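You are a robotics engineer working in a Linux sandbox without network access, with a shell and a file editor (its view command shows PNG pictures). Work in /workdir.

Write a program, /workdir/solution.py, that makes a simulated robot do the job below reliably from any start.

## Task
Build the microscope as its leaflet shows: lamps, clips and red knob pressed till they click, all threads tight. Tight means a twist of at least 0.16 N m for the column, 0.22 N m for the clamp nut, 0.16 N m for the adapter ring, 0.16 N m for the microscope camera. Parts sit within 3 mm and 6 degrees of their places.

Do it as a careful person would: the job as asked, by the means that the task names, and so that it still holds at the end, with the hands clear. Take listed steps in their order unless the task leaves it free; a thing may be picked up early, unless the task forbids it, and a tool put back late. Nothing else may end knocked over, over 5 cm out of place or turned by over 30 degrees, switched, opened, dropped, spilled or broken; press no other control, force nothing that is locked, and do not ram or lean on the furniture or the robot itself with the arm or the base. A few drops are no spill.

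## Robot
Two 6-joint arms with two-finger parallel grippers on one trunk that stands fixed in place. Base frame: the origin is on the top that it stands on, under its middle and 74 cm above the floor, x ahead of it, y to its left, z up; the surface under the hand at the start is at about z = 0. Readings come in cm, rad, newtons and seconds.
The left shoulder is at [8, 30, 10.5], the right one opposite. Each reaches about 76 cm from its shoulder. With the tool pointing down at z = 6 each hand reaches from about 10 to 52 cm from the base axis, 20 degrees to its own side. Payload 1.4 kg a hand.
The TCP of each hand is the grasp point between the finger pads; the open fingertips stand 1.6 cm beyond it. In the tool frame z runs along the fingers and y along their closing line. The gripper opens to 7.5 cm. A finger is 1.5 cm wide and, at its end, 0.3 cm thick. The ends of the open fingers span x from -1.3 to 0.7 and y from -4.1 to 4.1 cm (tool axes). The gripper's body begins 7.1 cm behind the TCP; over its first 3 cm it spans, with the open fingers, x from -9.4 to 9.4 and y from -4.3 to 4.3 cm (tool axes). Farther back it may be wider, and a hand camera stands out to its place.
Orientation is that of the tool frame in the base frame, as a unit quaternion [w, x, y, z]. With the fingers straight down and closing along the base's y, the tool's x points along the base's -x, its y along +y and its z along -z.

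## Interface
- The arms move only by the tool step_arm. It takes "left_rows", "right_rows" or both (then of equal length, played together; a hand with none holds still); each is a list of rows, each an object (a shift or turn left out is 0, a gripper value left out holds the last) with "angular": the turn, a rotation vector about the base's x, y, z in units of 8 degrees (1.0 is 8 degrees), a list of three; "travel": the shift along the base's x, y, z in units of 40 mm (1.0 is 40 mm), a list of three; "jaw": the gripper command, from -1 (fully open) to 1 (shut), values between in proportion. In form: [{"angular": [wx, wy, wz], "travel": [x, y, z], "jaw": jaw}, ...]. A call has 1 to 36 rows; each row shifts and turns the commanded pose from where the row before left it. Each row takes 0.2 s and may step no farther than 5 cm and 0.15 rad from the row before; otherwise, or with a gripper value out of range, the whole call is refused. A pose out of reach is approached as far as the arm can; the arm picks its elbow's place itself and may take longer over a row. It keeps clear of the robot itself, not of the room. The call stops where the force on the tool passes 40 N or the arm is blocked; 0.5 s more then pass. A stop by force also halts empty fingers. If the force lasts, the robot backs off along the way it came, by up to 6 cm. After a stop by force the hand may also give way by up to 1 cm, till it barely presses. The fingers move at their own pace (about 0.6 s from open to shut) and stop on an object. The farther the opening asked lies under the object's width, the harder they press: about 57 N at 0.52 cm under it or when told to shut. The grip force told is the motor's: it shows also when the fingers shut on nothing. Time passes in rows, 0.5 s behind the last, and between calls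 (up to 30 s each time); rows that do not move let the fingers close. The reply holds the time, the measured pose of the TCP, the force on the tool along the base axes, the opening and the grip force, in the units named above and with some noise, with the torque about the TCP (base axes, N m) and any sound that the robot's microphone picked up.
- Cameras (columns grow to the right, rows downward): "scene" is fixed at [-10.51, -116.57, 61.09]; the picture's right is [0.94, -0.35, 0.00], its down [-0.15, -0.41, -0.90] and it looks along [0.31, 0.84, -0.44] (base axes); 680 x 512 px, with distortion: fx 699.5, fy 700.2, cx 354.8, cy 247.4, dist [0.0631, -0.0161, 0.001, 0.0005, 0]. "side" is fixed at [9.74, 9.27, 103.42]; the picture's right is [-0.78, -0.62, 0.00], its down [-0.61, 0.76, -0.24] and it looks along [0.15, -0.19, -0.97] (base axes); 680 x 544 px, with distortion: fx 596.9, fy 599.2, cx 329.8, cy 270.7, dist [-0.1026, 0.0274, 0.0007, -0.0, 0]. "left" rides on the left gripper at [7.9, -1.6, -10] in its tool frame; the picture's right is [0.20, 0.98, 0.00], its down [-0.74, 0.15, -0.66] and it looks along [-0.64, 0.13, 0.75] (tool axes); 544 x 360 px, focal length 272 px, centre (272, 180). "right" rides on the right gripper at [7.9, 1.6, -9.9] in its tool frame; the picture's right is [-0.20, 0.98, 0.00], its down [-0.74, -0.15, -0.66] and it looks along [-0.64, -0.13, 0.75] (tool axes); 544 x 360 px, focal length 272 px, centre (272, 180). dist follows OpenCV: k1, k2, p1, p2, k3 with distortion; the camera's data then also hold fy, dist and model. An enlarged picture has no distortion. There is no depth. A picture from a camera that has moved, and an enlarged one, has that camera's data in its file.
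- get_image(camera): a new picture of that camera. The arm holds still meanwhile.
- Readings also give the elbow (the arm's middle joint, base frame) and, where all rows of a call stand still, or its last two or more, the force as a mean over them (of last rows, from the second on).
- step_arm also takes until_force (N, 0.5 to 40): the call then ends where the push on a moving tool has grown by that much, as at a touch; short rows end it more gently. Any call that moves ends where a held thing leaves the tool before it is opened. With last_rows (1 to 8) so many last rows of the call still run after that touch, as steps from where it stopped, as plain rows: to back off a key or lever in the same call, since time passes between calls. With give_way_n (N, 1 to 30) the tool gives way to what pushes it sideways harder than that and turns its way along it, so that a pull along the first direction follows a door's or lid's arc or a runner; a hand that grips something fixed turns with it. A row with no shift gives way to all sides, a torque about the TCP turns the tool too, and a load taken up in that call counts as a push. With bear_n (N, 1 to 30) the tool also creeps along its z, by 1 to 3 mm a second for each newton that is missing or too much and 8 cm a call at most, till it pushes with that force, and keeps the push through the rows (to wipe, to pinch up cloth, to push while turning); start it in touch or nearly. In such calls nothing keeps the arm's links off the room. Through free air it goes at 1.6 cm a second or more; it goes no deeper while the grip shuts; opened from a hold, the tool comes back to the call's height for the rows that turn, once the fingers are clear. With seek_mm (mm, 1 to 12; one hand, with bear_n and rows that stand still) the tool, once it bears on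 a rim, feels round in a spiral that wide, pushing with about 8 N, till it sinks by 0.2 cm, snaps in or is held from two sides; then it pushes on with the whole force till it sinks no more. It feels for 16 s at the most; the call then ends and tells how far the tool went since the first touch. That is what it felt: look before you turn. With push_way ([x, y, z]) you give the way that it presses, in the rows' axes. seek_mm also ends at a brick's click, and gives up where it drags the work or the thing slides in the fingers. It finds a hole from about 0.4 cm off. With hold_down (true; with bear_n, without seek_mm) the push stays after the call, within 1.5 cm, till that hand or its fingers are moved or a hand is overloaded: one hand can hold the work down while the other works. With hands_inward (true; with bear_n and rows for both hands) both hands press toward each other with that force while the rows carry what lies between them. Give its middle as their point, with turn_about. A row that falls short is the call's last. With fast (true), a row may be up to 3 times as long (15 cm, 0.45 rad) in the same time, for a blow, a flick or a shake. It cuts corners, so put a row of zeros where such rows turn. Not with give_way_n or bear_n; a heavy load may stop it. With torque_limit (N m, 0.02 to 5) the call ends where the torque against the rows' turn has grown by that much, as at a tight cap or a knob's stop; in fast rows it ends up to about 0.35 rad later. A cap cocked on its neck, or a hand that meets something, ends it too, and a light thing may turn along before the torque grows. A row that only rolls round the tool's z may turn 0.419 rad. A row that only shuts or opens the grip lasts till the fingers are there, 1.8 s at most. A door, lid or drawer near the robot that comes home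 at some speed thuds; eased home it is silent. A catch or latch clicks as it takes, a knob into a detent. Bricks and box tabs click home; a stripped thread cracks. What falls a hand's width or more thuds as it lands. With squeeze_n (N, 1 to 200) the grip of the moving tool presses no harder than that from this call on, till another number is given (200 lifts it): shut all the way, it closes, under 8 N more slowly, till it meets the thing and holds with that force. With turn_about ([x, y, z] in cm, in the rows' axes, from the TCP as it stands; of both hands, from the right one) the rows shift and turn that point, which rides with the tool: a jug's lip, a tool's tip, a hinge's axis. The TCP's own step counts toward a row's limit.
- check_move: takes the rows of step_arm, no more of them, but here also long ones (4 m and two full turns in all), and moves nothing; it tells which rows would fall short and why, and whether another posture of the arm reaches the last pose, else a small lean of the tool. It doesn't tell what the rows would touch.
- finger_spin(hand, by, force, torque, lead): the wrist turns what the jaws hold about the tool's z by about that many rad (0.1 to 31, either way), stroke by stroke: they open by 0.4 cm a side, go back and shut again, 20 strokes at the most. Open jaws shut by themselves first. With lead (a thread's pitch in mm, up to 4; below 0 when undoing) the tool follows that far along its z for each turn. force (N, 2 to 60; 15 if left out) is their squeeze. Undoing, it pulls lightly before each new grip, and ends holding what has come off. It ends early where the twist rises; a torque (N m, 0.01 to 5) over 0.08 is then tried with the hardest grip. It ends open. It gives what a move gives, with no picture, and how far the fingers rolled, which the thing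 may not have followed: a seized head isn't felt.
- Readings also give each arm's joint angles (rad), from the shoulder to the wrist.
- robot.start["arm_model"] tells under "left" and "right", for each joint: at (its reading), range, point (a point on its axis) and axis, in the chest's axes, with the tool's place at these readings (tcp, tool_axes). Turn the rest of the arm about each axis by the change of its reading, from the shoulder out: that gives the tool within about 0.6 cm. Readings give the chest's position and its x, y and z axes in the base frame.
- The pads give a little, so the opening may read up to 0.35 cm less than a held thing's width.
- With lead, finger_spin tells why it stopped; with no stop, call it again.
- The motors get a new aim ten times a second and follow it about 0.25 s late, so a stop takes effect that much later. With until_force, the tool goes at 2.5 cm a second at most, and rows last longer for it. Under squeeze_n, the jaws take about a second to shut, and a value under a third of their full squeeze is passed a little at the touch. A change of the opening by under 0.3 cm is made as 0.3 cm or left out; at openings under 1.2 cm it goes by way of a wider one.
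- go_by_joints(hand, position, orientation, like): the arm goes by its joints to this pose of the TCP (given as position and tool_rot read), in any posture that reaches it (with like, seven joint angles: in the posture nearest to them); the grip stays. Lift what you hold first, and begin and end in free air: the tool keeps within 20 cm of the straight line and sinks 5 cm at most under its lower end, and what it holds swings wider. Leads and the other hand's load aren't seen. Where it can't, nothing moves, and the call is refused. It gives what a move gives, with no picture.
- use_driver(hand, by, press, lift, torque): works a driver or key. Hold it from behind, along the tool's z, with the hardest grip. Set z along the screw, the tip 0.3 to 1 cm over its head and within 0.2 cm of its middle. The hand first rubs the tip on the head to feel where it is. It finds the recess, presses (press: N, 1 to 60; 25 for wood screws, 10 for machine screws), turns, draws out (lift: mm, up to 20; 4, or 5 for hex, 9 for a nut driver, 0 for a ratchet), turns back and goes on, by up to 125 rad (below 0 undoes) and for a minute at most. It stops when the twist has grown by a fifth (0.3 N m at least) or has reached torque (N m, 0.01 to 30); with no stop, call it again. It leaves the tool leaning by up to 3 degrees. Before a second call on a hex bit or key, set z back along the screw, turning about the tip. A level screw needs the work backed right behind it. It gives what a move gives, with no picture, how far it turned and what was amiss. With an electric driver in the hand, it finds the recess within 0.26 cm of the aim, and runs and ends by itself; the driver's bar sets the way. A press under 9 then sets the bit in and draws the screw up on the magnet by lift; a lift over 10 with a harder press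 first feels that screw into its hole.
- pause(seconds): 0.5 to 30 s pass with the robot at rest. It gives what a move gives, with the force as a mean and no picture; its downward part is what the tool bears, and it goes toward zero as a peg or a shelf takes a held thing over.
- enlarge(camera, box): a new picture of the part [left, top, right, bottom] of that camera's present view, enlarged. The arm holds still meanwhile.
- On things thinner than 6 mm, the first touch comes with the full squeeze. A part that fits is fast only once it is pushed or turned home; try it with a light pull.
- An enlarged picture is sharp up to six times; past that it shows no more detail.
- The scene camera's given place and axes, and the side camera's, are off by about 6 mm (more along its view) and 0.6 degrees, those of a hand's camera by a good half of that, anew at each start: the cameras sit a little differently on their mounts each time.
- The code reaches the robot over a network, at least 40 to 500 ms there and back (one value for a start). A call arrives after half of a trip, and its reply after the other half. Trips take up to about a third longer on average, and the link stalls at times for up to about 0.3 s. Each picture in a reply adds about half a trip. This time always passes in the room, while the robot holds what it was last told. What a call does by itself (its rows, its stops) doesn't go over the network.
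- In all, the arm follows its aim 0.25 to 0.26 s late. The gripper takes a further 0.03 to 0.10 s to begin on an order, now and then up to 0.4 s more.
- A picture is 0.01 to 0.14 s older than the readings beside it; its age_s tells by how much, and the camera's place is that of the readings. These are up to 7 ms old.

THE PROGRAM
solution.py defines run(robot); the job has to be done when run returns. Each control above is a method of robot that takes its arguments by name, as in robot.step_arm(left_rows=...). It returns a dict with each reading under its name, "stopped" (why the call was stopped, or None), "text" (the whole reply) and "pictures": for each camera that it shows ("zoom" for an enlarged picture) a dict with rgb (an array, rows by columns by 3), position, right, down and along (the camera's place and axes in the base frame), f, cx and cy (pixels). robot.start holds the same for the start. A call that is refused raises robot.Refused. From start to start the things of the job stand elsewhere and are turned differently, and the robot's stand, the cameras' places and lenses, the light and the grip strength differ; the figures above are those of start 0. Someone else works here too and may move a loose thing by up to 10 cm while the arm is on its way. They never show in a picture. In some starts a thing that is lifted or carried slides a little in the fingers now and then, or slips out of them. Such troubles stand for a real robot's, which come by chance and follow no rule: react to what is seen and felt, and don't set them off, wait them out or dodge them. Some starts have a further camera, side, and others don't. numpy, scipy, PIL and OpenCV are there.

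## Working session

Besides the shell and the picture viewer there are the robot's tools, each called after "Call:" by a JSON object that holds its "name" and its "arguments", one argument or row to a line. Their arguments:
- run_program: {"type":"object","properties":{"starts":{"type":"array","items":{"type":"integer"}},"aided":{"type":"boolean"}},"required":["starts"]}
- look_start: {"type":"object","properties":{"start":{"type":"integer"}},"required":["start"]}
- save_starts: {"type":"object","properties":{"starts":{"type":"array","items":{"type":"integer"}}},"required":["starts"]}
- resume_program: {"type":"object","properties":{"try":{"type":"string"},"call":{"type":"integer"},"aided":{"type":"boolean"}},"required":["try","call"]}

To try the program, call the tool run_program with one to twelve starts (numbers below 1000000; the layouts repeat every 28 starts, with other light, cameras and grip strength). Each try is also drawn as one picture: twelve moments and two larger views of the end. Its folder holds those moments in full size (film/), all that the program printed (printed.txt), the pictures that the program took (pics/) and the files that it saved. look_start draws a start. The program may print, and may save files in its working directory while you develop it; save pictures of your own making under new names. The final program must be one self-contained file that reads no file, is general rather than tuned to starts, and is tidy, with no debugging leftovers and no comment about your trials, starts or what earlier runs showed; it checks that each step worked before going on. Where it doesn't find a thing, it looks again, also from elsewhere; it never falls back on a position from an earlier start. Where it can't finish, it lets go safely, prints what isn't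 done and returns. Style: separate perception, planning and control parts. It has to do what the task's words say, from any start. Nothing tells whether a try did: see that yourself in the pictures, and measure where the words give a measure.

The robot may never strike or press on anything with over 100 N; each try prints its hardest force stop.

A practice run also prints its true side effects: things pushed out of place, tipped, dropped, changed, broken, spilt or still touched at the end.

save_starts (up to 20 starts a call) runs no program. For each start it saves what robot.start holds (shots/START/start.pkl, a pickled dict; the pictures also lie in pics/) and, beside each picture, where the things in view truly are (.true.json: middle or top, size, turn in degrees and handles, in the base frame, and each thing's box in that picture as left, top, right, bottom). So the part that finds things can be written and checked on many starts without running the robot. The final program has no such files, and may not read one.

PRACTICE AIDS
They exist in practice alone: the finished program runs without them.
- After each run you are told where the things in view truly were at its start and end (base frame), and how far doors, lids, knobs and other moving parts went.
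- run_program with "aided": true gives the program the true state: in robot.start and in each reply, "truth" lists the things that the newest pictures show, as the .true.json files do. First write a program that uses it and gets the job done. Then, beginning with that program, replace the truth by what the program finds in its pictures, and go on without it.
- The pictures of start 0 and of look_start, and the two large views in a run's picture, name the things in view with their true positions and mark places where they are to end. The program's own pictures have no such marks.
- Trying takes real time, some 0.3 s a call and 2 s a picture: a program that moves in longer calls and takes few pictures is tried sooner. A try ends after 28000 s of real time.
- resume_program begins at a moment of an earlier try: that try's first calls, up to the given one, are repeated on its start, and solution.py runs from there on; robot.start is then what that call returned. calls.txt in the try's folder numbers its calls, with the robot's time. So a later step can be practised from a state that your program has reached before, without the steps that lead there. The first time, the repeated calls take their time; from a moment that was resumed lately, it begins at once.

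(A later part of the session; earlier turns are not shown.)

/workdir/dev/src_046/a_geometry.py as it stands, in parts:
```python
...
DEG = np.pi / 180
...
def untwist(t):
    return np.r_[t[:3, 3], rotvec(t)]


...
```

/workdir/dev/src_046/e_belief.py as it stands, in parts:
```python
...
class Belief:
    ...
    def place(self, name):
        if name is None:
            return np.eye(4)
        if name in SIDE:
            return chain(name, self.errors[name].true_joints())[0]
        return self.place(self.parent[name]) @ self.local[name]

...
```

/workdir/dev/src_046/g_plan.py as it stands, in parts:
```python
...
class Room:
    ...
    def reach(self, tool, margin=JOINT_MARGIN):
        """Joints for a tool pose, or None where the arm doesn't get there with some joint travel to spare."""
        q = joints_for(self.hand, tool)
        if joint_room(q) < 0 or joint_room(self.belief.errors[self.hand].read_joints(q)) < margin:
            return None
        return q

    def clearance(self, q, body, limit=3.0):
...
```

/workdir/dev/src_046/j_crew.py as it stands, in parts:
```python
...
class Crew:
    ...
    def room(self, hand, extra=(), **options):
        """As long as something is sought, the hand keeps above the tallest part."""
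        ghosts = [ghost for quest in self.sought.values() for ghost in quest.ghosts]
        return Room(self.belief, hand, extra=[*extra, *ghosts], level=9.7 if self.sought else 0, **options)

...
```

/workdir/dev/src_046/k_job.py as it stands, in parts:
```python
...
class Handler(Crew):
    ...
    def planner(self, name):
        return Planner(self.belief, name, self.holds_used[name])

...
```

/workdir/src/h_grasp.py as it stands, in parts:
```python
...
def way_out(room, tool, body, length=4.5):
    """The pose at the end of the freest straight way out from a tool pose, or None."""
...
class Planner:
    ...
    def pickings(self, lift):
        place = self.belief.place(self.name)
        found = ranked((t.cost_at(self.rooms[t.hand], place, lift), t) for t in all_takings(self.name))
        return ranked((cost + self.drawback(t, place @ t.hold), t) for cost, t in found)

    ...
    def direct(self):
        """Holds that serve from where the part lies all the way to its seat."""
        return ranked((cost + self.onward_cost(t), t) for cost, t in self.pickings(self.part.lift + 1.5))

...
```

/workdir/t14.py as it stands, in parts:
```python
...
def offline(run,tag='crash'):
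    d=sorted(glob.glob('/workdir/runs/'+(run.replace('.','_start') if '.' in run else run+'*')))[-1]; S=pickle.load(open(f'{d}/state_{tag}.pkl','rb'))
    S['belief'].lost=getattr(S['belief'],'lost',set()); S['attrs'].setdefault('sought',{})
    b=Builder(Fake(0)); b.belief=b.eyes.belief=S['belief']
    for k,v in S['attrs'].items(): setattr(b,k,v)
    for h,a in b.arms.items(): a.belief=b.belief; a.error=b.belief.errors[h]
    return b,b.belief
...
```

```bash
cd /workdir && cat src/j_crew.py src/m_build.py
```

```text
from i_control import *

# =====================================================================================
# Control, part 2: the two arms together, getting about and looking.
# =====================================================================================

TRAY_ZONE = Shape(box((31, 50), (-43, -22), (9, 21), BLACK))
SURVEY = (("left", (33, -9), 1.0), ("left", (38, 12), 1.0), ("left", (20, 8), 1.0), ("left", (22, 26), 1.0),
          ("left", (30, -8), 0.6), ("right", (33, -13), 1.0), ("right", (32, -27), 1.0), ("right", (34, -42), 1.0))
SHOW = np.array([1, 1, 1, 57.3, 57.3, 57.3])


def log(*words):
    pass


def checkpoint(*words):
    pass


class Missing(Trouble):
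    """A thing that is not where it was thought to be."""

    def __init__(self, name):
        super().__init__(f"the {name} is not where it should be")
        self.name = name


class Quest:
    """What is known of a thing that is sought: its possible poses and area, and shapes to keep clear of meanwhile."""

    def __init__(self, poses, area, ghosts=()):
        self.poses, self.area, self.ghosts = poses, area, ghosts


def rest_postures(hand):
    """Postures that are out of the way, swung out farther and farther."""
    tool = pose(arm_foot(hand) + (19, 5 * SIDE[hand], 21), tool_turn(15 * DEG * SIDE[hand], 24 * DEG))
    return [joints_for(hand, turned(tool, EZ * SIDE[hand] * angle * DEG, arm_foot(hand))) for angle in (0, 25, 50, 75)]


def points_of(name, place, heights=(-np.inf, np.inf)):
    """Some points on a part, between two heights on it."""
    skin = shape_of(name).skin(1.0)
    skin = skin[(skin[:, 2] > heights[0]) & (skin[:, 2] < heights[1])]
    return apply(place, skin[thinned(len(skin), 60)])


class Crew:
    def __init__(self, robot, belief=None):
        self.belief = belief or Belief()
        self.eyes = Eyes(robot, self.belief)
        self.arms = {hand: Arm(robot, self.belief, hand) for hand in SIDE}
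        self.sought = {name: Quest(laid_out(name), KIT_AREA) for name in ON_TABLE}
        self.sought["tray"].ghosts = [(TRAY_ZONE, np.eye(4))]
        self.swept, self.busy, self.bench = [], set(), None

    def room(self, hand, extra=(), **options):
        """As long as something is sought, the hand keeps above the tallest part."""
        ghosts = [ghost for quest in self.sought.values() for ghost in quest.ghosts]
        return Room(self.belief, hand, extra=[*extra, *ghosts], level=9.7 if self.sought else 0, **options)

    def may_move(self, hand):
        return hand not in self.busy and not self.belief.held(hand)

    def rise(self, arm):
        """Up from the start pose, straight at first, leaning out as the wrist needs it."""
        tool = arm.tool
        across = np.cross(EZ, unit((tool[:3, 3] - arm_foot(arm.hand)) * (1, 1, 0)))
        stages = [(tool[2, 3] + 2.5, 3), (18, 13)] + [(25.5, 29)] * (arm.hand == "right")
        raised = [(shifted(tool, EZ * (z - tool[2, 3])), lean) for z, lean in stages]
        arm.line(*[turned(t, -across * lean * DEG, t[:3, 3]) for t, lean in raised], step=1.5)

    def park(self, hand, stops=(None,)):
        """Rest an arm well away from some postures of the other one."""
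        def apart(q):
            return min(5.0, *[arms_apart(self.belief, {hand: q, OTHER[hand]: stop}) for stop in stops])

        self.arms[hand].go(max(rest_postures(hand), key=apart), self.room(hand))

    def go(self, hand, q, later=()):
        """Move one arm, and first the other one out of its way, also for the tool poses that come later."""
        arm, other = self.arms[hand], OTHER[hand]
        stops = [q] + [arm.posture(tool) for tool in later]
        if self.may_move(other) and any(arms_apart(self.belief, {hand: s, other: None}) < 4.5 for s in stops):
            self.park(other, stops)
        try:
            arm.go(q, self.room(hand))
        except NoWay:
            if self.may_move(other):
                self.park(other, [*stops, *np.linspace(arm.joints, q, 3)])
            arm.go(q, self.room(hand, apart=2.5))

    def keep_free(self, hand, tools):
        """Keep the other arm out of the space that this one is about to use."""
        arm = self.arms[hand]
        self.swept = [thing for tool in tools for thing in self.belief.arm_things(hand, arm.posture(tool))]

    def withdraw(self, hand, extra=()):
        """Draw a hand straight away from whatever it is close to."""
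        arm, room = self.arms[hand], self.room(hand, extra, apart=0.5)
        if room.clearance(arm.joints, room.body()) < 1.2:
            away = way_out(room, arm.tool, room.body())
            with suppress(Trouble):
                arm.line(shifted(arm.tool, -2.5 * arm.tool[:3, 2]) if away is None else away)

    # ---------------------------------------------------------------- finding things

    def view_from(self, hand, points, distance, dislike, things=()):
        """Take a free hand to the best viewpoint for some points that it can get to."""
        arm, room = self.arms[hand], self.room(hand, swept=self.swept, apart=4.0)
        for _, q in zip(range(10 * self.may_move(hand)), viewpoints(room, points, distance, dislike, things)):
            with suppress(NoWay):
                if effort(q, arm.joints) > 3:
                    arm.go(q, self.room(hand), 1)
                return

    def look_at(self, spot, distance, steepness, hand, sure=0.6):
        """Look for things round a spot on the table."""
        other = OTHER[hand]
        if self.may_move(other) and np.linalg.norm(self.arms[other].tool[:2, 3] - spot[:2]) < 22:
            self.park(other)
        self.view_from(hand, [spot], distance, lambda way: 4 * abs(steepness - way[2]))
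        self.look_round(hand, sure)

    def look_round(self, hand, sure=0.6):
        """Look for all that is sought; a smaller thing in the very place of a find was a piece of that one."""
        belief, view = self.belief, self.eyes.picture(hand)
        self.eyes.measure_fingers(view)
        self.eyes.measure_all(view)
        for name, quest in list(self.sought.items()):
            if name == "base" or belief.knows("base"):
                if self.eyes.search(view, name, quest.poses, quest.area, 0.47 if name == "tray" else sure):
                    log("found", name, untwist(belief.place(name)) * SHOW)
                    del self.sought[name]
                    for other in belief.clashing(shape_of(name), belief.place(name)):
                        if other != name and other in PARTS and belief.parent[other] is None:
                            log("mistaken", other)
                            belief.forget(other)
                            self.sought[other] = Quest((laid_out if self.bench is None else any_way)(other), quest.area)
                    if belief.riders(name):
                        self.eyes.measure_all(view)

    def survey(self):
        for arm in self.arms.values():
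            if arm.tool[2, 3] < 17:
                self.rise(arm)
        for hand, spot, steepness in SURVEY:
            self.look_at(np.array([*spot, 0]), 30, steepness, hand)
        self.find_all()
        self.bench = np.array([self.belief.place(name)[:2, 3] for name in self.belief.names()])

    def free_spots(self, name):
        """Spots on the part of the table where the kit was laid out, those between a part and the base first."""
        edges = ConvexHull(self.bench).equations
        spots = np.mgrid[16:45:4, -30:27:4].reshape(2, -1).T
        spots = spots[(spots @ edges[:, :2].T + edges[:, 2]).max(1) < 0]
        return spots[np.argsort(np.linalg.norm(spots - 0.5 * self.belief.place(name)[:2, 3] - (13, -3), axis=1))]

    def find(self, name):
        """Look for a thing that is not known: first where there is a hint of it, then all over the table."""
        spots = [np.array([x, y, 0]) for y in (24, 8, -8, -24, -40) for x in (22, 38)]
        steepness = cycle((0.8, 0.95, 0.65))
        for sure in (0.6, 0.53, 0.47):
            left, followed = list(spots), []
            while left and name in self.sought:
                spot = self.eyes.hints.pop(name, (0, None))[1]
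                if spot is None or sum(np.linalg.norm(spot - old) < 3 for old in followed) >= 2:
                    spot = left.pop(0)
                followed.append(spot)
                log("looking for", name, spot)
                hands = sorted(SIDE, key=lambda hand: (not self.may_move(hand), -SIDE[hand] * (spot[1] + 5)))
                self.look_at(spot, 22 + shape_of(name).reach, next(steepness), hands[0], sure)
        if name in self.sought:
            raise Trouble(f"the {name} is not to be found")

    def find_all(self):
        for _ in range(2 * len(self.sought)):
            if self.sought:
                self.find(next(iter(self.sought)))

    def find_again(self, name):
        """Look for a thing that has been moved or has fallen, first round the place where it was."""
        belief = self.belief
        was = apply(belief.place(name), shape_of(name).middle) * (1, 1, 0)
        tall = [name, *belief.riders(name)] if belief.parent[name] or belief.riders(name) else []
        self.sought[name] = Quest(any_way(name), TABLE_AREA, [(shape_of(thing), belief.place(thing)) for thing in tall])
        self.eyes.hints[name] = 0.3, was
        belief.forget(name)
        self.look_round(min(SIDE, key=lambda hand: np.linalg.norm(self.arms[hand].tool[:3, 3] - was)))
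        self.find_all()

    # ---------------------------------------------------------------- measuring things

    def survey_site(self, hand, name, points):
        """A picture enlarged round some points, in which the parts in place, but for one, have been measured."""
        belief, view = self.belief, self.eyes.close_up(hand, points)
        for other in belief.names():
            if other != name and belief.root(other) == "base":
                self.eyes.measure(view, other, 0.6)
        return view

    def inspect(self, hand, name, points):
        view = self.survey_site(hand, name, points)
        fit = self.eyes.measure(view, name, 0.55)
        return fit.sound or fit.count > 60 and self.eyes.measure_widely(view, name)

    def confirm(self, name, hand):
        """Whether a thing is about where it should be, as seen by a hand's camera that is brought to look."""
        points = points_of(name, self.belief.place(name))
        if self.sees(hand, name, points) < 0.5:
            self.watch(hand, name, points, height=0.7)
        return self.inspect(hand, name, points)

    def relocate(self, name):
        """Whether a thing is about where it should be, as seen from any of several sides."""
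        points, tried = points_of(name, self.belief.place(name)), []
        for hand in 2 * sorted(SIDE, key=lambda hand: -SIDE[hand] * points[0, 1]):
            self.watch(hand, name, points, tried, 0.65)
            if self.inspect(hand, name, points):
                return True
        return False

    def sees(self, hand, name, points):
        """The share of some points on a part that a hand's camera sees from where it is."""
        belief = self.belief
        eye, local = belief.place(hand + " eye")[:3, 3], apply(inv(belief.place(hand + " eye")), points)
        inside = (np.abs(FOCAL * local[:, :2]) < PICTURE / 2 * local[:, 2:]).all(1) & (local[:, 2] < 32)
        things = belief.things([name]) + belief.hand_things(hand) + belief.arm_things(OTHER[hand])
        return inside.mean() * share_seen(eye, points, things)

    def watch(self, hand, name, points, tried=None, height=0.4):
        """Bring a hand's camera to see some points across the other camera's line of sight, from a side not tried."""
        belief, middle, tried = self.belief, np.mean(points, axis=0), [] if tried is None else tried
        first = unit(belief.place(OTHER[hand] + " eye")[:3, 3] - middle)

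        def dislike(way):
            return 3 * (way @ first) ** 2 + 2 * abs(way[2] - height) + sum(15 * max(0, way @ old - 0.8) for old in tried)

        self.view_from(hand, points, 20, dislike, belief.things([name]) + belief.arm_things(OTHER[hand]))
        tried.append(unit(belief.place(hand + " eye")[:3, 3] - middle))
        self.eyes.measure_all(self.eyes.picture(hand))
from l_screw import *

# =====================================================================================
# The job, part 3: the order of things, and what to do when a step has not come off.
# =====================================================================================


class Builder(Handler):
    def __init__(self, robot, belief=None):
        super().__init__(robot, belief)
        self.done, self.eased = [], 0.0

    def build(self):
        self.persist(self.survey)
        for name in PARTS:
            self.persist(self.install, name)
            self.done.append(name)
            checkpoint(self, name)
        self.persist(self.stand_back)

    def install(self, name):
        self.find_all()
        self.allow_settling()
        if self.belief.parent[name] != PARTS[name].host:
            putting = self.fetch(name)
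            self.deliver(self.load, putting)
        self.finish(name)

    def finish(self, name):
        """Do what is left to do with a part that is on its host."""
        if PARTS[name].thread and name not in self.screwed:
            {"column": self.screw, "nut": self.clamp, "adapter": self.run_on, "camera": self.ratchet}[name](name)
            self.screwed.add(name)
        for _ in range(3):
            if not self.is_home(name):
                self.set_right(name)
        if not self.is_home(name):
            raise Trouble(f"the {name} is not home")
        self.settle_down(name)
        if name in ("camera", "monitor"):
            self.secure((1.1 if name == "camera" else 1.45) * DEG)

    def stand_back(self):
        for hand in SIDE:
            self.park(hand)

    # ---------------------------------------------------------------- parts on their hosts

    def is_home(self, name):
        part, miss = PARTS[name], self.miss_of(name)
        return miss[2] < 0.25 and abs(miss[5]) < 3 * DEG and (part.joint != "click" or name in self.clicked)

    def set_right(self, name):
        """Take hold of a part on its host again, to turn it, lower it or press it home."""
        log("REDO", name)
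        self.set_home(self.take_in_place(name, self.holds_in_place(name)))

    def settle_down(self, name):
        """Take a part to be on its seat, turned as it was last seen."""
        local = self.rest_of(name) @ upright(0, 0, 0, yaw_of(inv(PARTS[name].seat) @ self.belief.local[name]))
        self.belief.put(name, local, spread((0.04, 0.04, 0.06), (0.7, 0.7, shows_yaw(name))), PARTS[name].host)

    def allow_settling(self):
        """Parts that lie loosely on the microscope may have shifted a little."""
        for name in self.done:
            if PARTS[name].joint == "loose":
                self.belief.loosen(name, spread(0.02, (0.4, 0.4, 0.6 * shows_yaw(name))))

    # ---------------------------------------------------------------- threads

    def screw(self, name):
        screwing = Screwing(self, name)
        screwing.tighten()
        screwing.leave()

    def clamp(self, name):
        self.screw(name)
        self.clamped, self.eased = True, 0.0
        for clamped in (*ARMS, "washer"):
            self.settle_down(clamped)

    def run_on(self, name):
        """Run the adapter down till the lens turns along; it is drawn tight together with the camera."""
        screwing = Screwing(self, name)
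        screwing.run_down(-0.05, 4.3)
        screwing.leave()

    def ratchet(self, name):
        ratchet = Ratchet(self, name)
        ratchet.run_down(-0.05, 4.3 if self.miss_of(name)[2] > 0.1 else 1.5)
        ratchet.tighten()
        ratchet.face_front()
        ratchet.leave()

    # ---------------------------------------------------------------- the three arms on the column

    def measure_arms(self):
        """Measure against the base how those of the arms are turned that are not held."""
        belief, arms = self.belief, [name for name in ARMS if self.belief.parent[name] == "base"]
        for name in arms:
            self.settle_down(name)
        self.allow_creep(2.0)
        points = np.vstack([points_of(name, belief.place(name))[::3] for name in ("base", "column", *arms)])
        for asides in ((0.45, 1.4), (1.4, 0.45)):
            for hand, aside in zip(SIDE, asides):
                front = belief.place("base")[:3, :3] @ unit((-aside * SIDE[hand], -1, 0.9))
                self.view_from(hand, points, 28, lambda way: 5 * np.linalg.norm(way - front), belief.arm_things(OTHER[hand]))
                self.survey_site(hand, None, points)
            doubts = {name: np.sqrt(belief.doubt(name, "base")[5, 5]) for name in arms}
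            log("ARMS", np.array([self.miss_of(name)[5] for name in arms]) / DEG, np.array([*doubts.values()]) / DEG)
            if max(doubts.values()) < 0.33 * DEG:
                break
        if max(doubts.values()) > DEG:
            raise Missing(max(doubts, key=doubts.get))
        return {name: self.miss_of(name)[5] for name in arms}

    def swing(self, name, yaw=0.0):
        """Turn a clamped arm to a yaw."""
        log("SWING", name, yaw / DEG)
        load = self.take_in_place(name, self.holds_in_place(name), yaw)
        for held in (load, self.steadied, load) if self.steadied else (load,):
            self.square_up(held)
        self.set_down_in_place(load)

    def true_arms(self, within):
        """The arms creep round the column when they are worked on.  Under the nut they turn as one, unless one is held."""
        for attempt in range(5):
            yaws = self.measure_arms()
            low, high = min(yaws.values()), max(yaws.values())
            if max(-low, high) < within + 0.1 * attempt * DEG:
                return
            self.eased += max(0, -yaws["screen bracket"])
            anchors = anchorings(self.belief, self.planner) if high - low > 1.2 * within else []
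            if not anchors:
                self.swing("focus arm", yaws["focus arm"] - (low + high) / 2)
                continue
            self.steady(anchors)
            for name in ("focus arm", "lamp bracket"):
                if abs(self.measure_arms()[name]) > 0.7 * within:
                    self.swing(name)
            self.let_be()
        raise Trouble("the arms don't stay true")

    def secure(self, within):
        """Turning the arms back may ease the nut, and tightening the nut drags the arms along."""
        self.true_arms(within)
        if self.eased > 8 * DEG:
            self.clamp("nut")
            self.true_arms(within)

    # ---------------------------------------------------------------- when a step has not come off

    def free_load(self, load):
        """Draw a held part out of its fit, or tell that it has left the hand."""
        arm, miss = self.arms[load.hand], load.miss()
        in_fit = np.hypot(*miss[:2]) < 1.0 and miss[2] < load.part.depth + 0.5
        if abs(arm.shut() + 0.15 - load.grip.width) > 0.6:
            if in_fit:
                self.belief.put(load.name, *self.landing(load))
            else:
                self.belief.hang(load.name, None)
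            self.load, arm.weight = None, 0.0
            return False
        if load.name in self.done or self.has_clicked(load):
            self.set_down_in_place(load)
        elif in_fit:
            with suppress(Trouble):
                arm.line(load.swung(load.part.depth + 1.2), step=0.5)
        return True

    def clear_hands(self):
        self.swept, self.busy = [], set()
        self.let_be()
        for hand, arm in self.arms.items():
            if not self.belief.held(hand):
                arm.relax()
                if arm.reply.get(hand + "_finger_force", 0) > 5:
                    arm.open(min(self.belief.opening[hand] + 1.2, OPEN))
                self.withdraw(hand)

    def recover(self, trouble):
        """Get the hands clear and the belief right again."""
        belief, load = self.belief, self.load
        missing = trouble.name if isinstance(trouble, Missing) else None
        if load is not None and not self.free_load(load):
            missing = load.name
        self.clear_hands()
        if missing and belief.root(missing) not in SIDE:
            for name in reversed(belief.lineage(missing)):
                if name in PARTS and belief.parent[name] is None or not self.relocate(name):
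                    return self.find_again(name)
        elif isinstance(trouble, NoWay):
            for hand in filter(self.may_move, SIDE):
                with suppress(NoWay):
                    self.park(hand)

    def persist(self, step, *arguments):
        last = None
        for _ in range(8):
            try:
                if last:
                    self.recover(last)
                return step(*arguments)
            except (Trouble, np.linalg.LinAlgError) as trouble:
                log("TROUBLE", trouble)
                checkpoint(self, "trouble")
                last = trouble
        raise last

    def lay_down(self):
        """Put whatever is in a hand on a free spot of the table."""
        if self.load is not None and self.free_load(self.load) and self.load is not None:
            for _, way in self.planner(self.load.name).resting_places(self.load.taking(), self.free_spots(self.load.name))[:1]:
                self.put_aside(self.load, way.place)

    def give_up(self, trouble):
        for step in (self.lay_down, self.clear_hands, self.stand_back):
            with suppress(Trouble):
                step()
        print(f"Stopped: {trouble}. Not done: {', '.join(name for name in PARTS if name not in self.done) or 'standing back'}.")


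def run(robot):
    builder = Builder(robot)
    try:
        builder.build()
        print("The microscope is built.")
    except (Trouble, np.linalg.LinAlgError) as trouble:
        builder.give_up(trouble)
```

```bash
cd /workdir && cat src/a_geometry.py src/i_control.py; cat > t37.py <<'E'
from t14 import *
for run in sys.argv[1:]:
    b,B=offline(run,'crash'); name='lamp 1' if run!='046.14' else 'clip 1'
    print(run,name,B.parent[name],untwist(B.place(name))*SHOW,'tray',untwist(B.place('tray'))*SHOW)
    P=b.planner(name); pk=P.pickings(P.part.lift+1.5); print('pickings',len(pk),'direct',len(P.direct()))
    for c,t in pk[:6]:
        tool=B.place(name)@t.hold; room=b.room(t.hand,other_arm=False)
        print('%.2f'%c,t.hand,t.lean/DEG,t.heading/DEG,room.reach(tool),room.clearance(room.reach(tool),t.body),way_out(room,tool,t.body) is not None)
E
python t37.py 046.15 046.16 046.14
```

```text
import re
from contextlib import suppress
from copy import copy
from functools import lru_cache
from itertools import cycle, product

import cv2
import numpy as np
from scipy.spatial import ConvexHull, cKDTree
from scipy.spatial.transform import Rotation

# =====================================================================================
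# Geometry.  Lengths in cm, angles in rad; a pose is a 4 x 4 matrix.
# =====================================================================================

EX, EY, EZ = np.eye(3)
DEG = np.pi / 180


def unit(v):
    v = np.asarray(v, float)
    return v / (np.linalg.norm(v, axis=-1, keepdims=True) + 1e-12)


def rot(v):
    """Rotation matrix of a rotation vector."""
    return cv2.Rodrigues(np.asarray(v, float).reshape(3, 1))[0]


def rotvec(m):
    return Rotation.from_matrix(m[:3, :3]).as_rotvec()


def pose(position=(0, 0, 0), turn=None):
    t = np.eye(4)
    t[:3, 3] = position
    if turn is not None:
        t[:3, :3] = turn
    return t


def upright(x, y, z=0.0, yaw=0.0):
    return pose((x, y, z), rot(EZ * yaw))


def inv(t):
    return pose(-t[:3, :3].T @ t[:3, 3], t[:3, :3].T)


def apply(t, points):
    return np.asarray(points, float) @ t[:3, :3].T + t[:3, 3]


def shifted(t, by):
    return pose(t[:3, 3] + by, t[:3, :3])


def turned(t, turn, about):
    """The pose t after a turn (rotation vector) about a point."""
    r = rot(turn)
    return pose(about + r @ (t[:3, 3] - about), r @ t[:3, :3])


def twist(x):
    """The pose of a small shift x[:3] and turn x[3:]."""
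    return pose(x[:3], rot(x[3:]))


def untwist(t):
    return np.r_[t[:3, 3], rotvec(t)]


def carry(t):
    """The 6 x 6 matrix that takes a twist out of the frame t."""
    r, (x, y, z) = t[:3, :3], t[:3, 3]
    return np.block([[r, np.array([[0, -z, y], [z, 0, -x], [-y, x, 0]]) @ r], [np.zeros((3, 3)), r]])


def frame_along(a, b):
    """A frame at a whose z points to b."""
    z = unit(np.subtract(b, a))
    x = unit(np.cross(EY if abs(z[1]) < 0.9 else EX, z))
    return pose(a, np.array([x, np.cross(z, x), z]).T)


def blend(a, b, s):
    return pose(a[:3, 3] + s * (b[:3, 3] - a[:3, 3]),
                rot(s * rotvec(b[:3, :3] @ a[:3, :3].T)) @ a[:3, :3])


def gap(a, b):
    """Distance and angle between two poses."""
    return np.linalg.norm(a[:3, 3] - b[:3, 3]), np.linalg.norm(rotvec(a[:3, :3] @ b[:3, :3].T))


def yaw_of(t):
    return np.arctan2(t[1, 0], t[0, 0])


def tilt_of(t):
    return np.arccos(np.clip(t[2, 2], -1, 1))


def wrap(a, period=2 * np.pi):
    return (a + period / 2) % period - period / 2


def tool_turn(heading, lean=0.0, roll=0.0):
    """Tool axes with the fingers down, leaning toward the heading, the camera on the near side."""
    return rot(EZ * heading) @ rot(EY * (np.pi - lean)) @ rot(EZ * roll)


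# =====================================================================================
# Arm kinematics.  Joints: base, shoulder, elbow, wrist pitch, wrist yaw, wrist roll.
# =====================================================================================

SIDE = {"left": 1.0, "right": -1.0}
OTHER = {"left": "right", "right": "left"}
JOINT_LOW = np.array([-2.583, -1.536, 0.035, -1.536, 0.035, -2.059])
JOINT_HIGH = np.array([3.019, 2.059, 3.054, 1.536, 3.107, 2.059])
SHOULDER_OUT, SHOULDER_UP, UPPER_ARM, WRIST_LINK = 2.0, 10.5, 26.4, 7.4
FOREARM, FOREARM_BEND = np.hypot(24.5, 6.0), np.arctan2(6.0, 24.5)
TCP_FROM_WRIST = np.array([4.4, 0.0, 16.63])


def arm_foot(hand):
    return np.array([6.0, 30.0 * SIDE[hand], 0.0])


def chain(hand, q):
    """Tool pose, and a point on each joint's axis and the axis itself."""
    s = -SIDE[hand]
    plane = rot(EZ * s * q[0])
    out, across = plane[:, 0], plane[:, 1]

    def along(angle):
        return out * np.sin(angle) + EZ * np.cos(angle)

    shoulder = arm_foot(hand) + SHOULDER_OUT * out + SHOULDER_UP * EZ
    elbow = shoulder + UPPER_ARM * along(q[1])
    wrist = elbow + FOREARM * along(q[1] + q[2] - FOREARM_BEND)
    pitch = q[1] + q[2] + q[3]
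    knuckle = wrist + WRIST_LINK * along(pitch)
    r5 = plane @ rot(EY * pitch) @ rot(EX * s * (q[4] - np.pi / 2))
    r6 = r5 @ rot(EZ * s * q[5])
    points = np.array([arm_foot(hand), shoulder, elbow, wrist, knuckle, knuckle])
    axes = np.array([s * EZ, across, across, across, s * r5[:, 0], s * r5[:, 2]])
    return pose(knuckle + r6 @ TCP_FROM_WRIST, r6), points, axes


def joints_for(hand, tool):
    """Joint angles for a tool pose, or None where the arm is too short."""
    s = -SIDE[hand]
    r = tool[:3, :3]
    knuckle = tool[:3, 3] - r @ TCP_FROM_WRIST - arm_foot(hand)
    heading = np.arctan2(knuckle[1], knuckle[0])
    m = rot(-EZ * heading) @ r
    pitch = np.arctan2(m[0, 2], m[2, 2]) % (2 * np.pi)
    swing = -np.arcsin(np.clip(m[1, 2], -1, 1))
    roll = np.arctan2(m[1, 0], m[1, 1])
    out = np.hypot(knuckle[0], knuckle[1]) - SHOULDER_OUT - WRIST_LINK * np.sin(pitch)
    up = knuckle[2] - SHOULDER_UP - WRIST_LINK * np.cos(pitch)
    c = (out * out + up * up - UPPER_ARM ** 2 - FOREARM ** 2) / (2 * UPPER_ARM * FOREARM)
    if abs(c) >= 1:
        return None
    bend = np.arccos(c)
    shoulder = np.arctan2(out, up) - np.arctan2(FOREARM * np.sin(bend), UPPER_ARM + FOREARM * c)
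    elbow = bend + FOREARM_BEND
    return np.array([s * heading, shoulder, elbow, pitch - shoulder - elbow, np.pi / 2 + s * swing, s * roll])


def joint_room(q):
    """How far the joints are from their ends, and the arm from being all but straight or folded onto itself."""
    if q is None:
        return -1.0
    return min((q - JOINT_LOW).min(), (JOINT_HIGH - q).min(), q[2] - FOREARM_BEND - 0.33, 2.87 - q[2] - 0.3 * q[3])


def gravity_torques(hand, q):
    """The torque (N m) that the arm's weight puts on each joint."""
    tool, points, axes = chain(hand, q)
    middles = np.array([(points[1] + points[2]) / 2, (points[2] + points[3]) / 2, points[3], points[4],
                        points[4] + 5 * tool[:3, 2]])
    weights = np.array([1.2, 1.0, 0.45, 0.4, 0.6])[:, None] * 0.0981
    return np.array([axes[j] @ np.cross((weights * (middles - points[j]))[max(j - 1, 0):].sum(0), -EZ)
                     for j in range(6)])


def weight_torques(hand, q):
    """The torque (N m) on each joint from a weight of one newton at the TCP."""
    tool, points, axes = chain(hand, q)
    return (axes * np.cross(tool[:3, 3] - points, -EZ)).sum(1) / 100
from h_grasp import *

# =====================================================================================
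# Control: the arms' moves.  Poses are true ones and are turned into readings here.
# =====================================================================================

STIFFNESS = np.array([80.0, 80.0, 80.0, 10.0, 10.0, 10.0])
MOST_TRIM = np.array([0.9, 0.9, 1.3, 0.05, 0.05, 0.05])


def offset(a, b):
    """Shift and turn from pose b to pose a, along the base's axes."""
    return np.r_[a[:3, 3] - b[:3, 3], rotvec(a[:3, :3] @ b[:3, :3].T)]


def row(a, b):
    return {"travel": ((b[:3, 3] - a[:3, 3]) / 4).tolist(),
            "angular": (rotvec(b[:3, :3] @ a[:3, :3].T) / (8 * DEG)).tolist()}


def in_steps(poses, step, turn):
    """The poses, filled in so that each lies within a step and a turn of the one before."""
    fine = poses[:1]
    for a, b in zip(poses, poses[1:]):
        distance, angle = gap(a, b)
        count = int(max(distance / step, angle / min(turn, 0.145))) + 1
        fine += [blend(a, b, (i + 1) / count) for i in range(count)]
    return fine


class Arm:
    """The joints are springs: aim is the pose that they pull toward, trim makes up for their friction."""

    def __init__(self, robot, belief, hand):
        self.robot, self.belief, self.hand, self.error = robot, belief, hand, belief.errors[hand]
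        self.reply, self.clicks = None, 0
        self.read(robot.start)
        self.aim, self.trim, self.weight = self.reading, np.zeros(6), 0.0

    def read(self, reply):
        self.reply = reply
        self.clicks += bool(re.search(r"heard:.*(snap|click)", reply["text"]))
        for hand in SIDE:
            if hand + "_joint angles" in reply:
                self.belief.read_joints(hand, np.delete(reply[hand + "_joint angles"], 2))
                self.belief.opening[hand] = float(np.clip(reply[hand + "_finger_gap"], 0, OPEN))

    @property
    def joints(self):
        return self.error.true_joints()

    @property
    def tool(self):
        return self.belief.place(self.hand)

    @property
    def reading(self):
        return chain(self.hand, self.error.q)[0]

    @property
    def force(self):
        return np.array(self.reply.get(self.hand + "_mean force", self.reply[self.hand + "_ft_force"]))

    def twist(self, about):
        """The torque (N m) that resists a clockwise turn about an upright axis through a point."""
        return self.reply[self.hand + "_ft_torque"][2] + np.cross(self.tool[:3, 3] - about, self.reply[self.hand + "_ft_force"])[2] / 100

    def aim_for(self, q, push=0.0):
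        """The aim that brings the arm to a posture and has it push straight down there (N)."""
        q = self.error.read_joints(q) + (push - self.weight) * weight_torques(self.hand, q) / STIFFNESS
        aim = chain(self.hand, q)[0]
        trimmed = joints_for(self.hand, pose(aim[:3, 3] + self.trim[:3], rot(self.trim[3:]) @ aim[:3, :3]))
        return chain(self.hand, np.clip(q if trimmed is None else trimmed, JOINT_LOW + 0.005, JOINT_HIGH - 0.005))[0]

    def send(self, aims, step=4.8, turn=0.145, rest=0, opening=None, **options):
        """Set the fingers and lead the aim through some poses; tells why the arm was stopped, or None."""
        aims = in_steps([self.aim, *aims], step, turn)
        aims = aims[:opening is not None] + aims + aims[-1:] * rest
        for first in range(0, len(aims) - 1, 36):
            some = aims[first:first + 37]
            rows = [row(a, b) for a, b in zip(some, some[1:])]
            if opening is not None and first == 0:
                rows[0] = {"jaw": float(1 - 2 * opening / OPEN)}
            try:
                self.read(self.robot.step_arm(**{self.hand + "_rows": rows}, **options))
            except self.robot.Refused as refusal:
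                return f"the move was refused ({refusal})"
            self.aim = some[-1]
            if self.reply["stopped"]:
                self.aim, self.trim = self.reading, np.zeros(6)
                return self.reply["stopped"]
            short = re.search(r"out of reach.*?row (\d+): (.*?); short by ([\d.]+) cm and ([\d.]+) rad", self.reply["text"])
            if short:
                last, asked = some[int(short[1]) - 1:int(short[1]) + 1]
                distance, angle = gap(last, asked)
                self.aim = blend(asked, last, min(1, (float(short[3]) + 20 * float(short[4])) / (distance + 20 * angle + 1e-6)))
                return short[2]
        return None

    def follow(self, path, room, body):
        """Go along a path of postures, slowly where there is little room."""
        aims, pace, self.trim = [], 0.8, np.zeros(6)
        for a, b in zip(path, path[1:]):
            length, s = room.sweep(a, b, body), 0.0
            turn = sum(gap(*[chain(self.hand, a + t * (b - a))[0] for t in ts])[1] for ts in ((0, 0.5), (0.5, 1)))
            while s < 1:
                clear = room.clearance(a + s * (b - a), body, 4.0)
                pace = np.clip(min(pace + 1.0, 0.7 + 0.9 * clear, 1.0 + 0.6 * (1 - s) * length), 0.8, 4.0)
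                s = min(1.0, s + min(pace / length, 0.12 / (turn + 1e-6)))
                aims.append(self.aim_for(a + s * (b - a)))
        return self.send(aims)

    def go(self, goal, room, rounds=3):
        """Go to a posture by a free path.  Where an empty hand comes to rest tells where the robot truly aims."""
        body = room.body()
        stopped = self.follow(room.path(self.joints, goal, body, rounds), room, body)
        if stopped:
            raise (NoWay if "other arm" in stopped else Trouble)(f"the {self.hand} arm was stopped on its way: {stopped}")
        if not self.belief.held(self.hand):
            self.aim = blend(self.aim, self.reading, 0.5)

    def posture(self, tool):
        q = joints_for(self.hand, tool)
        if q is None:
            raise Trouble(f"out of the {self.hand} arm's reach")
        return q

    def line(self, *tools, step=1.0, push=0.0, **options):
        """Go straight through some tool poses."""
        stopped = self.send([self.aim_for(self.posture(tool), push) for tool in tools], step, 0.08 * step, **options)
        if stopped:
            raise Trouble(f"the {self.hand} hand was stopped: {stopped}")

    def correct(self, tool, gain=0.9):
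        """Aim beyond a pose by as much as friction has kept the arm from it."""
        self.trim = np.zeros(6)
        trim = offset(self.aim, self.aim_for(self.joints)) - (1 - gain) * offset(tool, self.tool)
        self.trim = np.clip(trim, -MOST_TRIM, MOST_TRIM)
        self.line(tool, step=0.7)

    def relax(self):
        """Stop pushing and bearing, and stay."""
        self.weight, self.trim = 0.0, np.zeros(6)
        self.send([self.aim_for(self.joints)], step=1.2)

    def wiggle(self, tool, radius, push):
        circle = [radius * np.array([np.cos(a), np.sin(a), 0]) for a in np.arange(13) * np.pi / 3]
        self.line(*[shifted(tool, by) for by in circle], tool, push=push, rest=1)

    def settle(self, tool, within=0.1, tries=3, skew=0.8 * DEG):
        self.line(tool, step=0.7)
        for _ in range(tries):
            distance, angle = gap(self.tool, tool)
            if distance > within or angle > skew:
                self.correct(tool)

    def bear(self, q, start, end):
        """Raise or lower the downward push that the arm makes in a posture."""
        pushes = np.linspace(start, end, 2 + int(abs(end - start) / 2.5))[1:]
        return self.send([self.aim_for(q, push) for push in pushes], rest=3)

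    def open(self, opening):
        if abs(opening - self.belief.opening[self.hand]) > 0.15:
            self.send([], opening=opening)

    def shut(self, force=200):
        self.send([], opening=0, squeeze_n=force)
        return self.belief.opening[self.hand]
046.15 lamp 1 tray [ 24.95 -35.95   2.     1.68  -1.03 -78.71] tray [ 24.19 -43.47   0.07  -0.02   0.44 -78.4 ]
pickings 0 direct 0
046.16 lamp 1 tray [ 29.04 -33.43   1.99   1.24  -1.68 -89.88] tray [ 26.88 -40.7    0.08  -0.2    0.05 -89.41]
pickings 2 direct 2
0.83 right 35.0 96.0 [-0.25 -0.56  2.63  0.46  1.37 -0.29] 0.4340635691736261 False
1.20 right 35.0 84.0 [-0.17 -0.59  2.65  0.44  1.53 -0.05] 0.19418028101758167 False
046.14 clip 1 None [ 53.86  39.57   0.72   0.85  12.07 171.2 ] tray [ 39.63 -35.93   0.03  -0.32   0.32 -92.58]
pickings 0 direct 0
```

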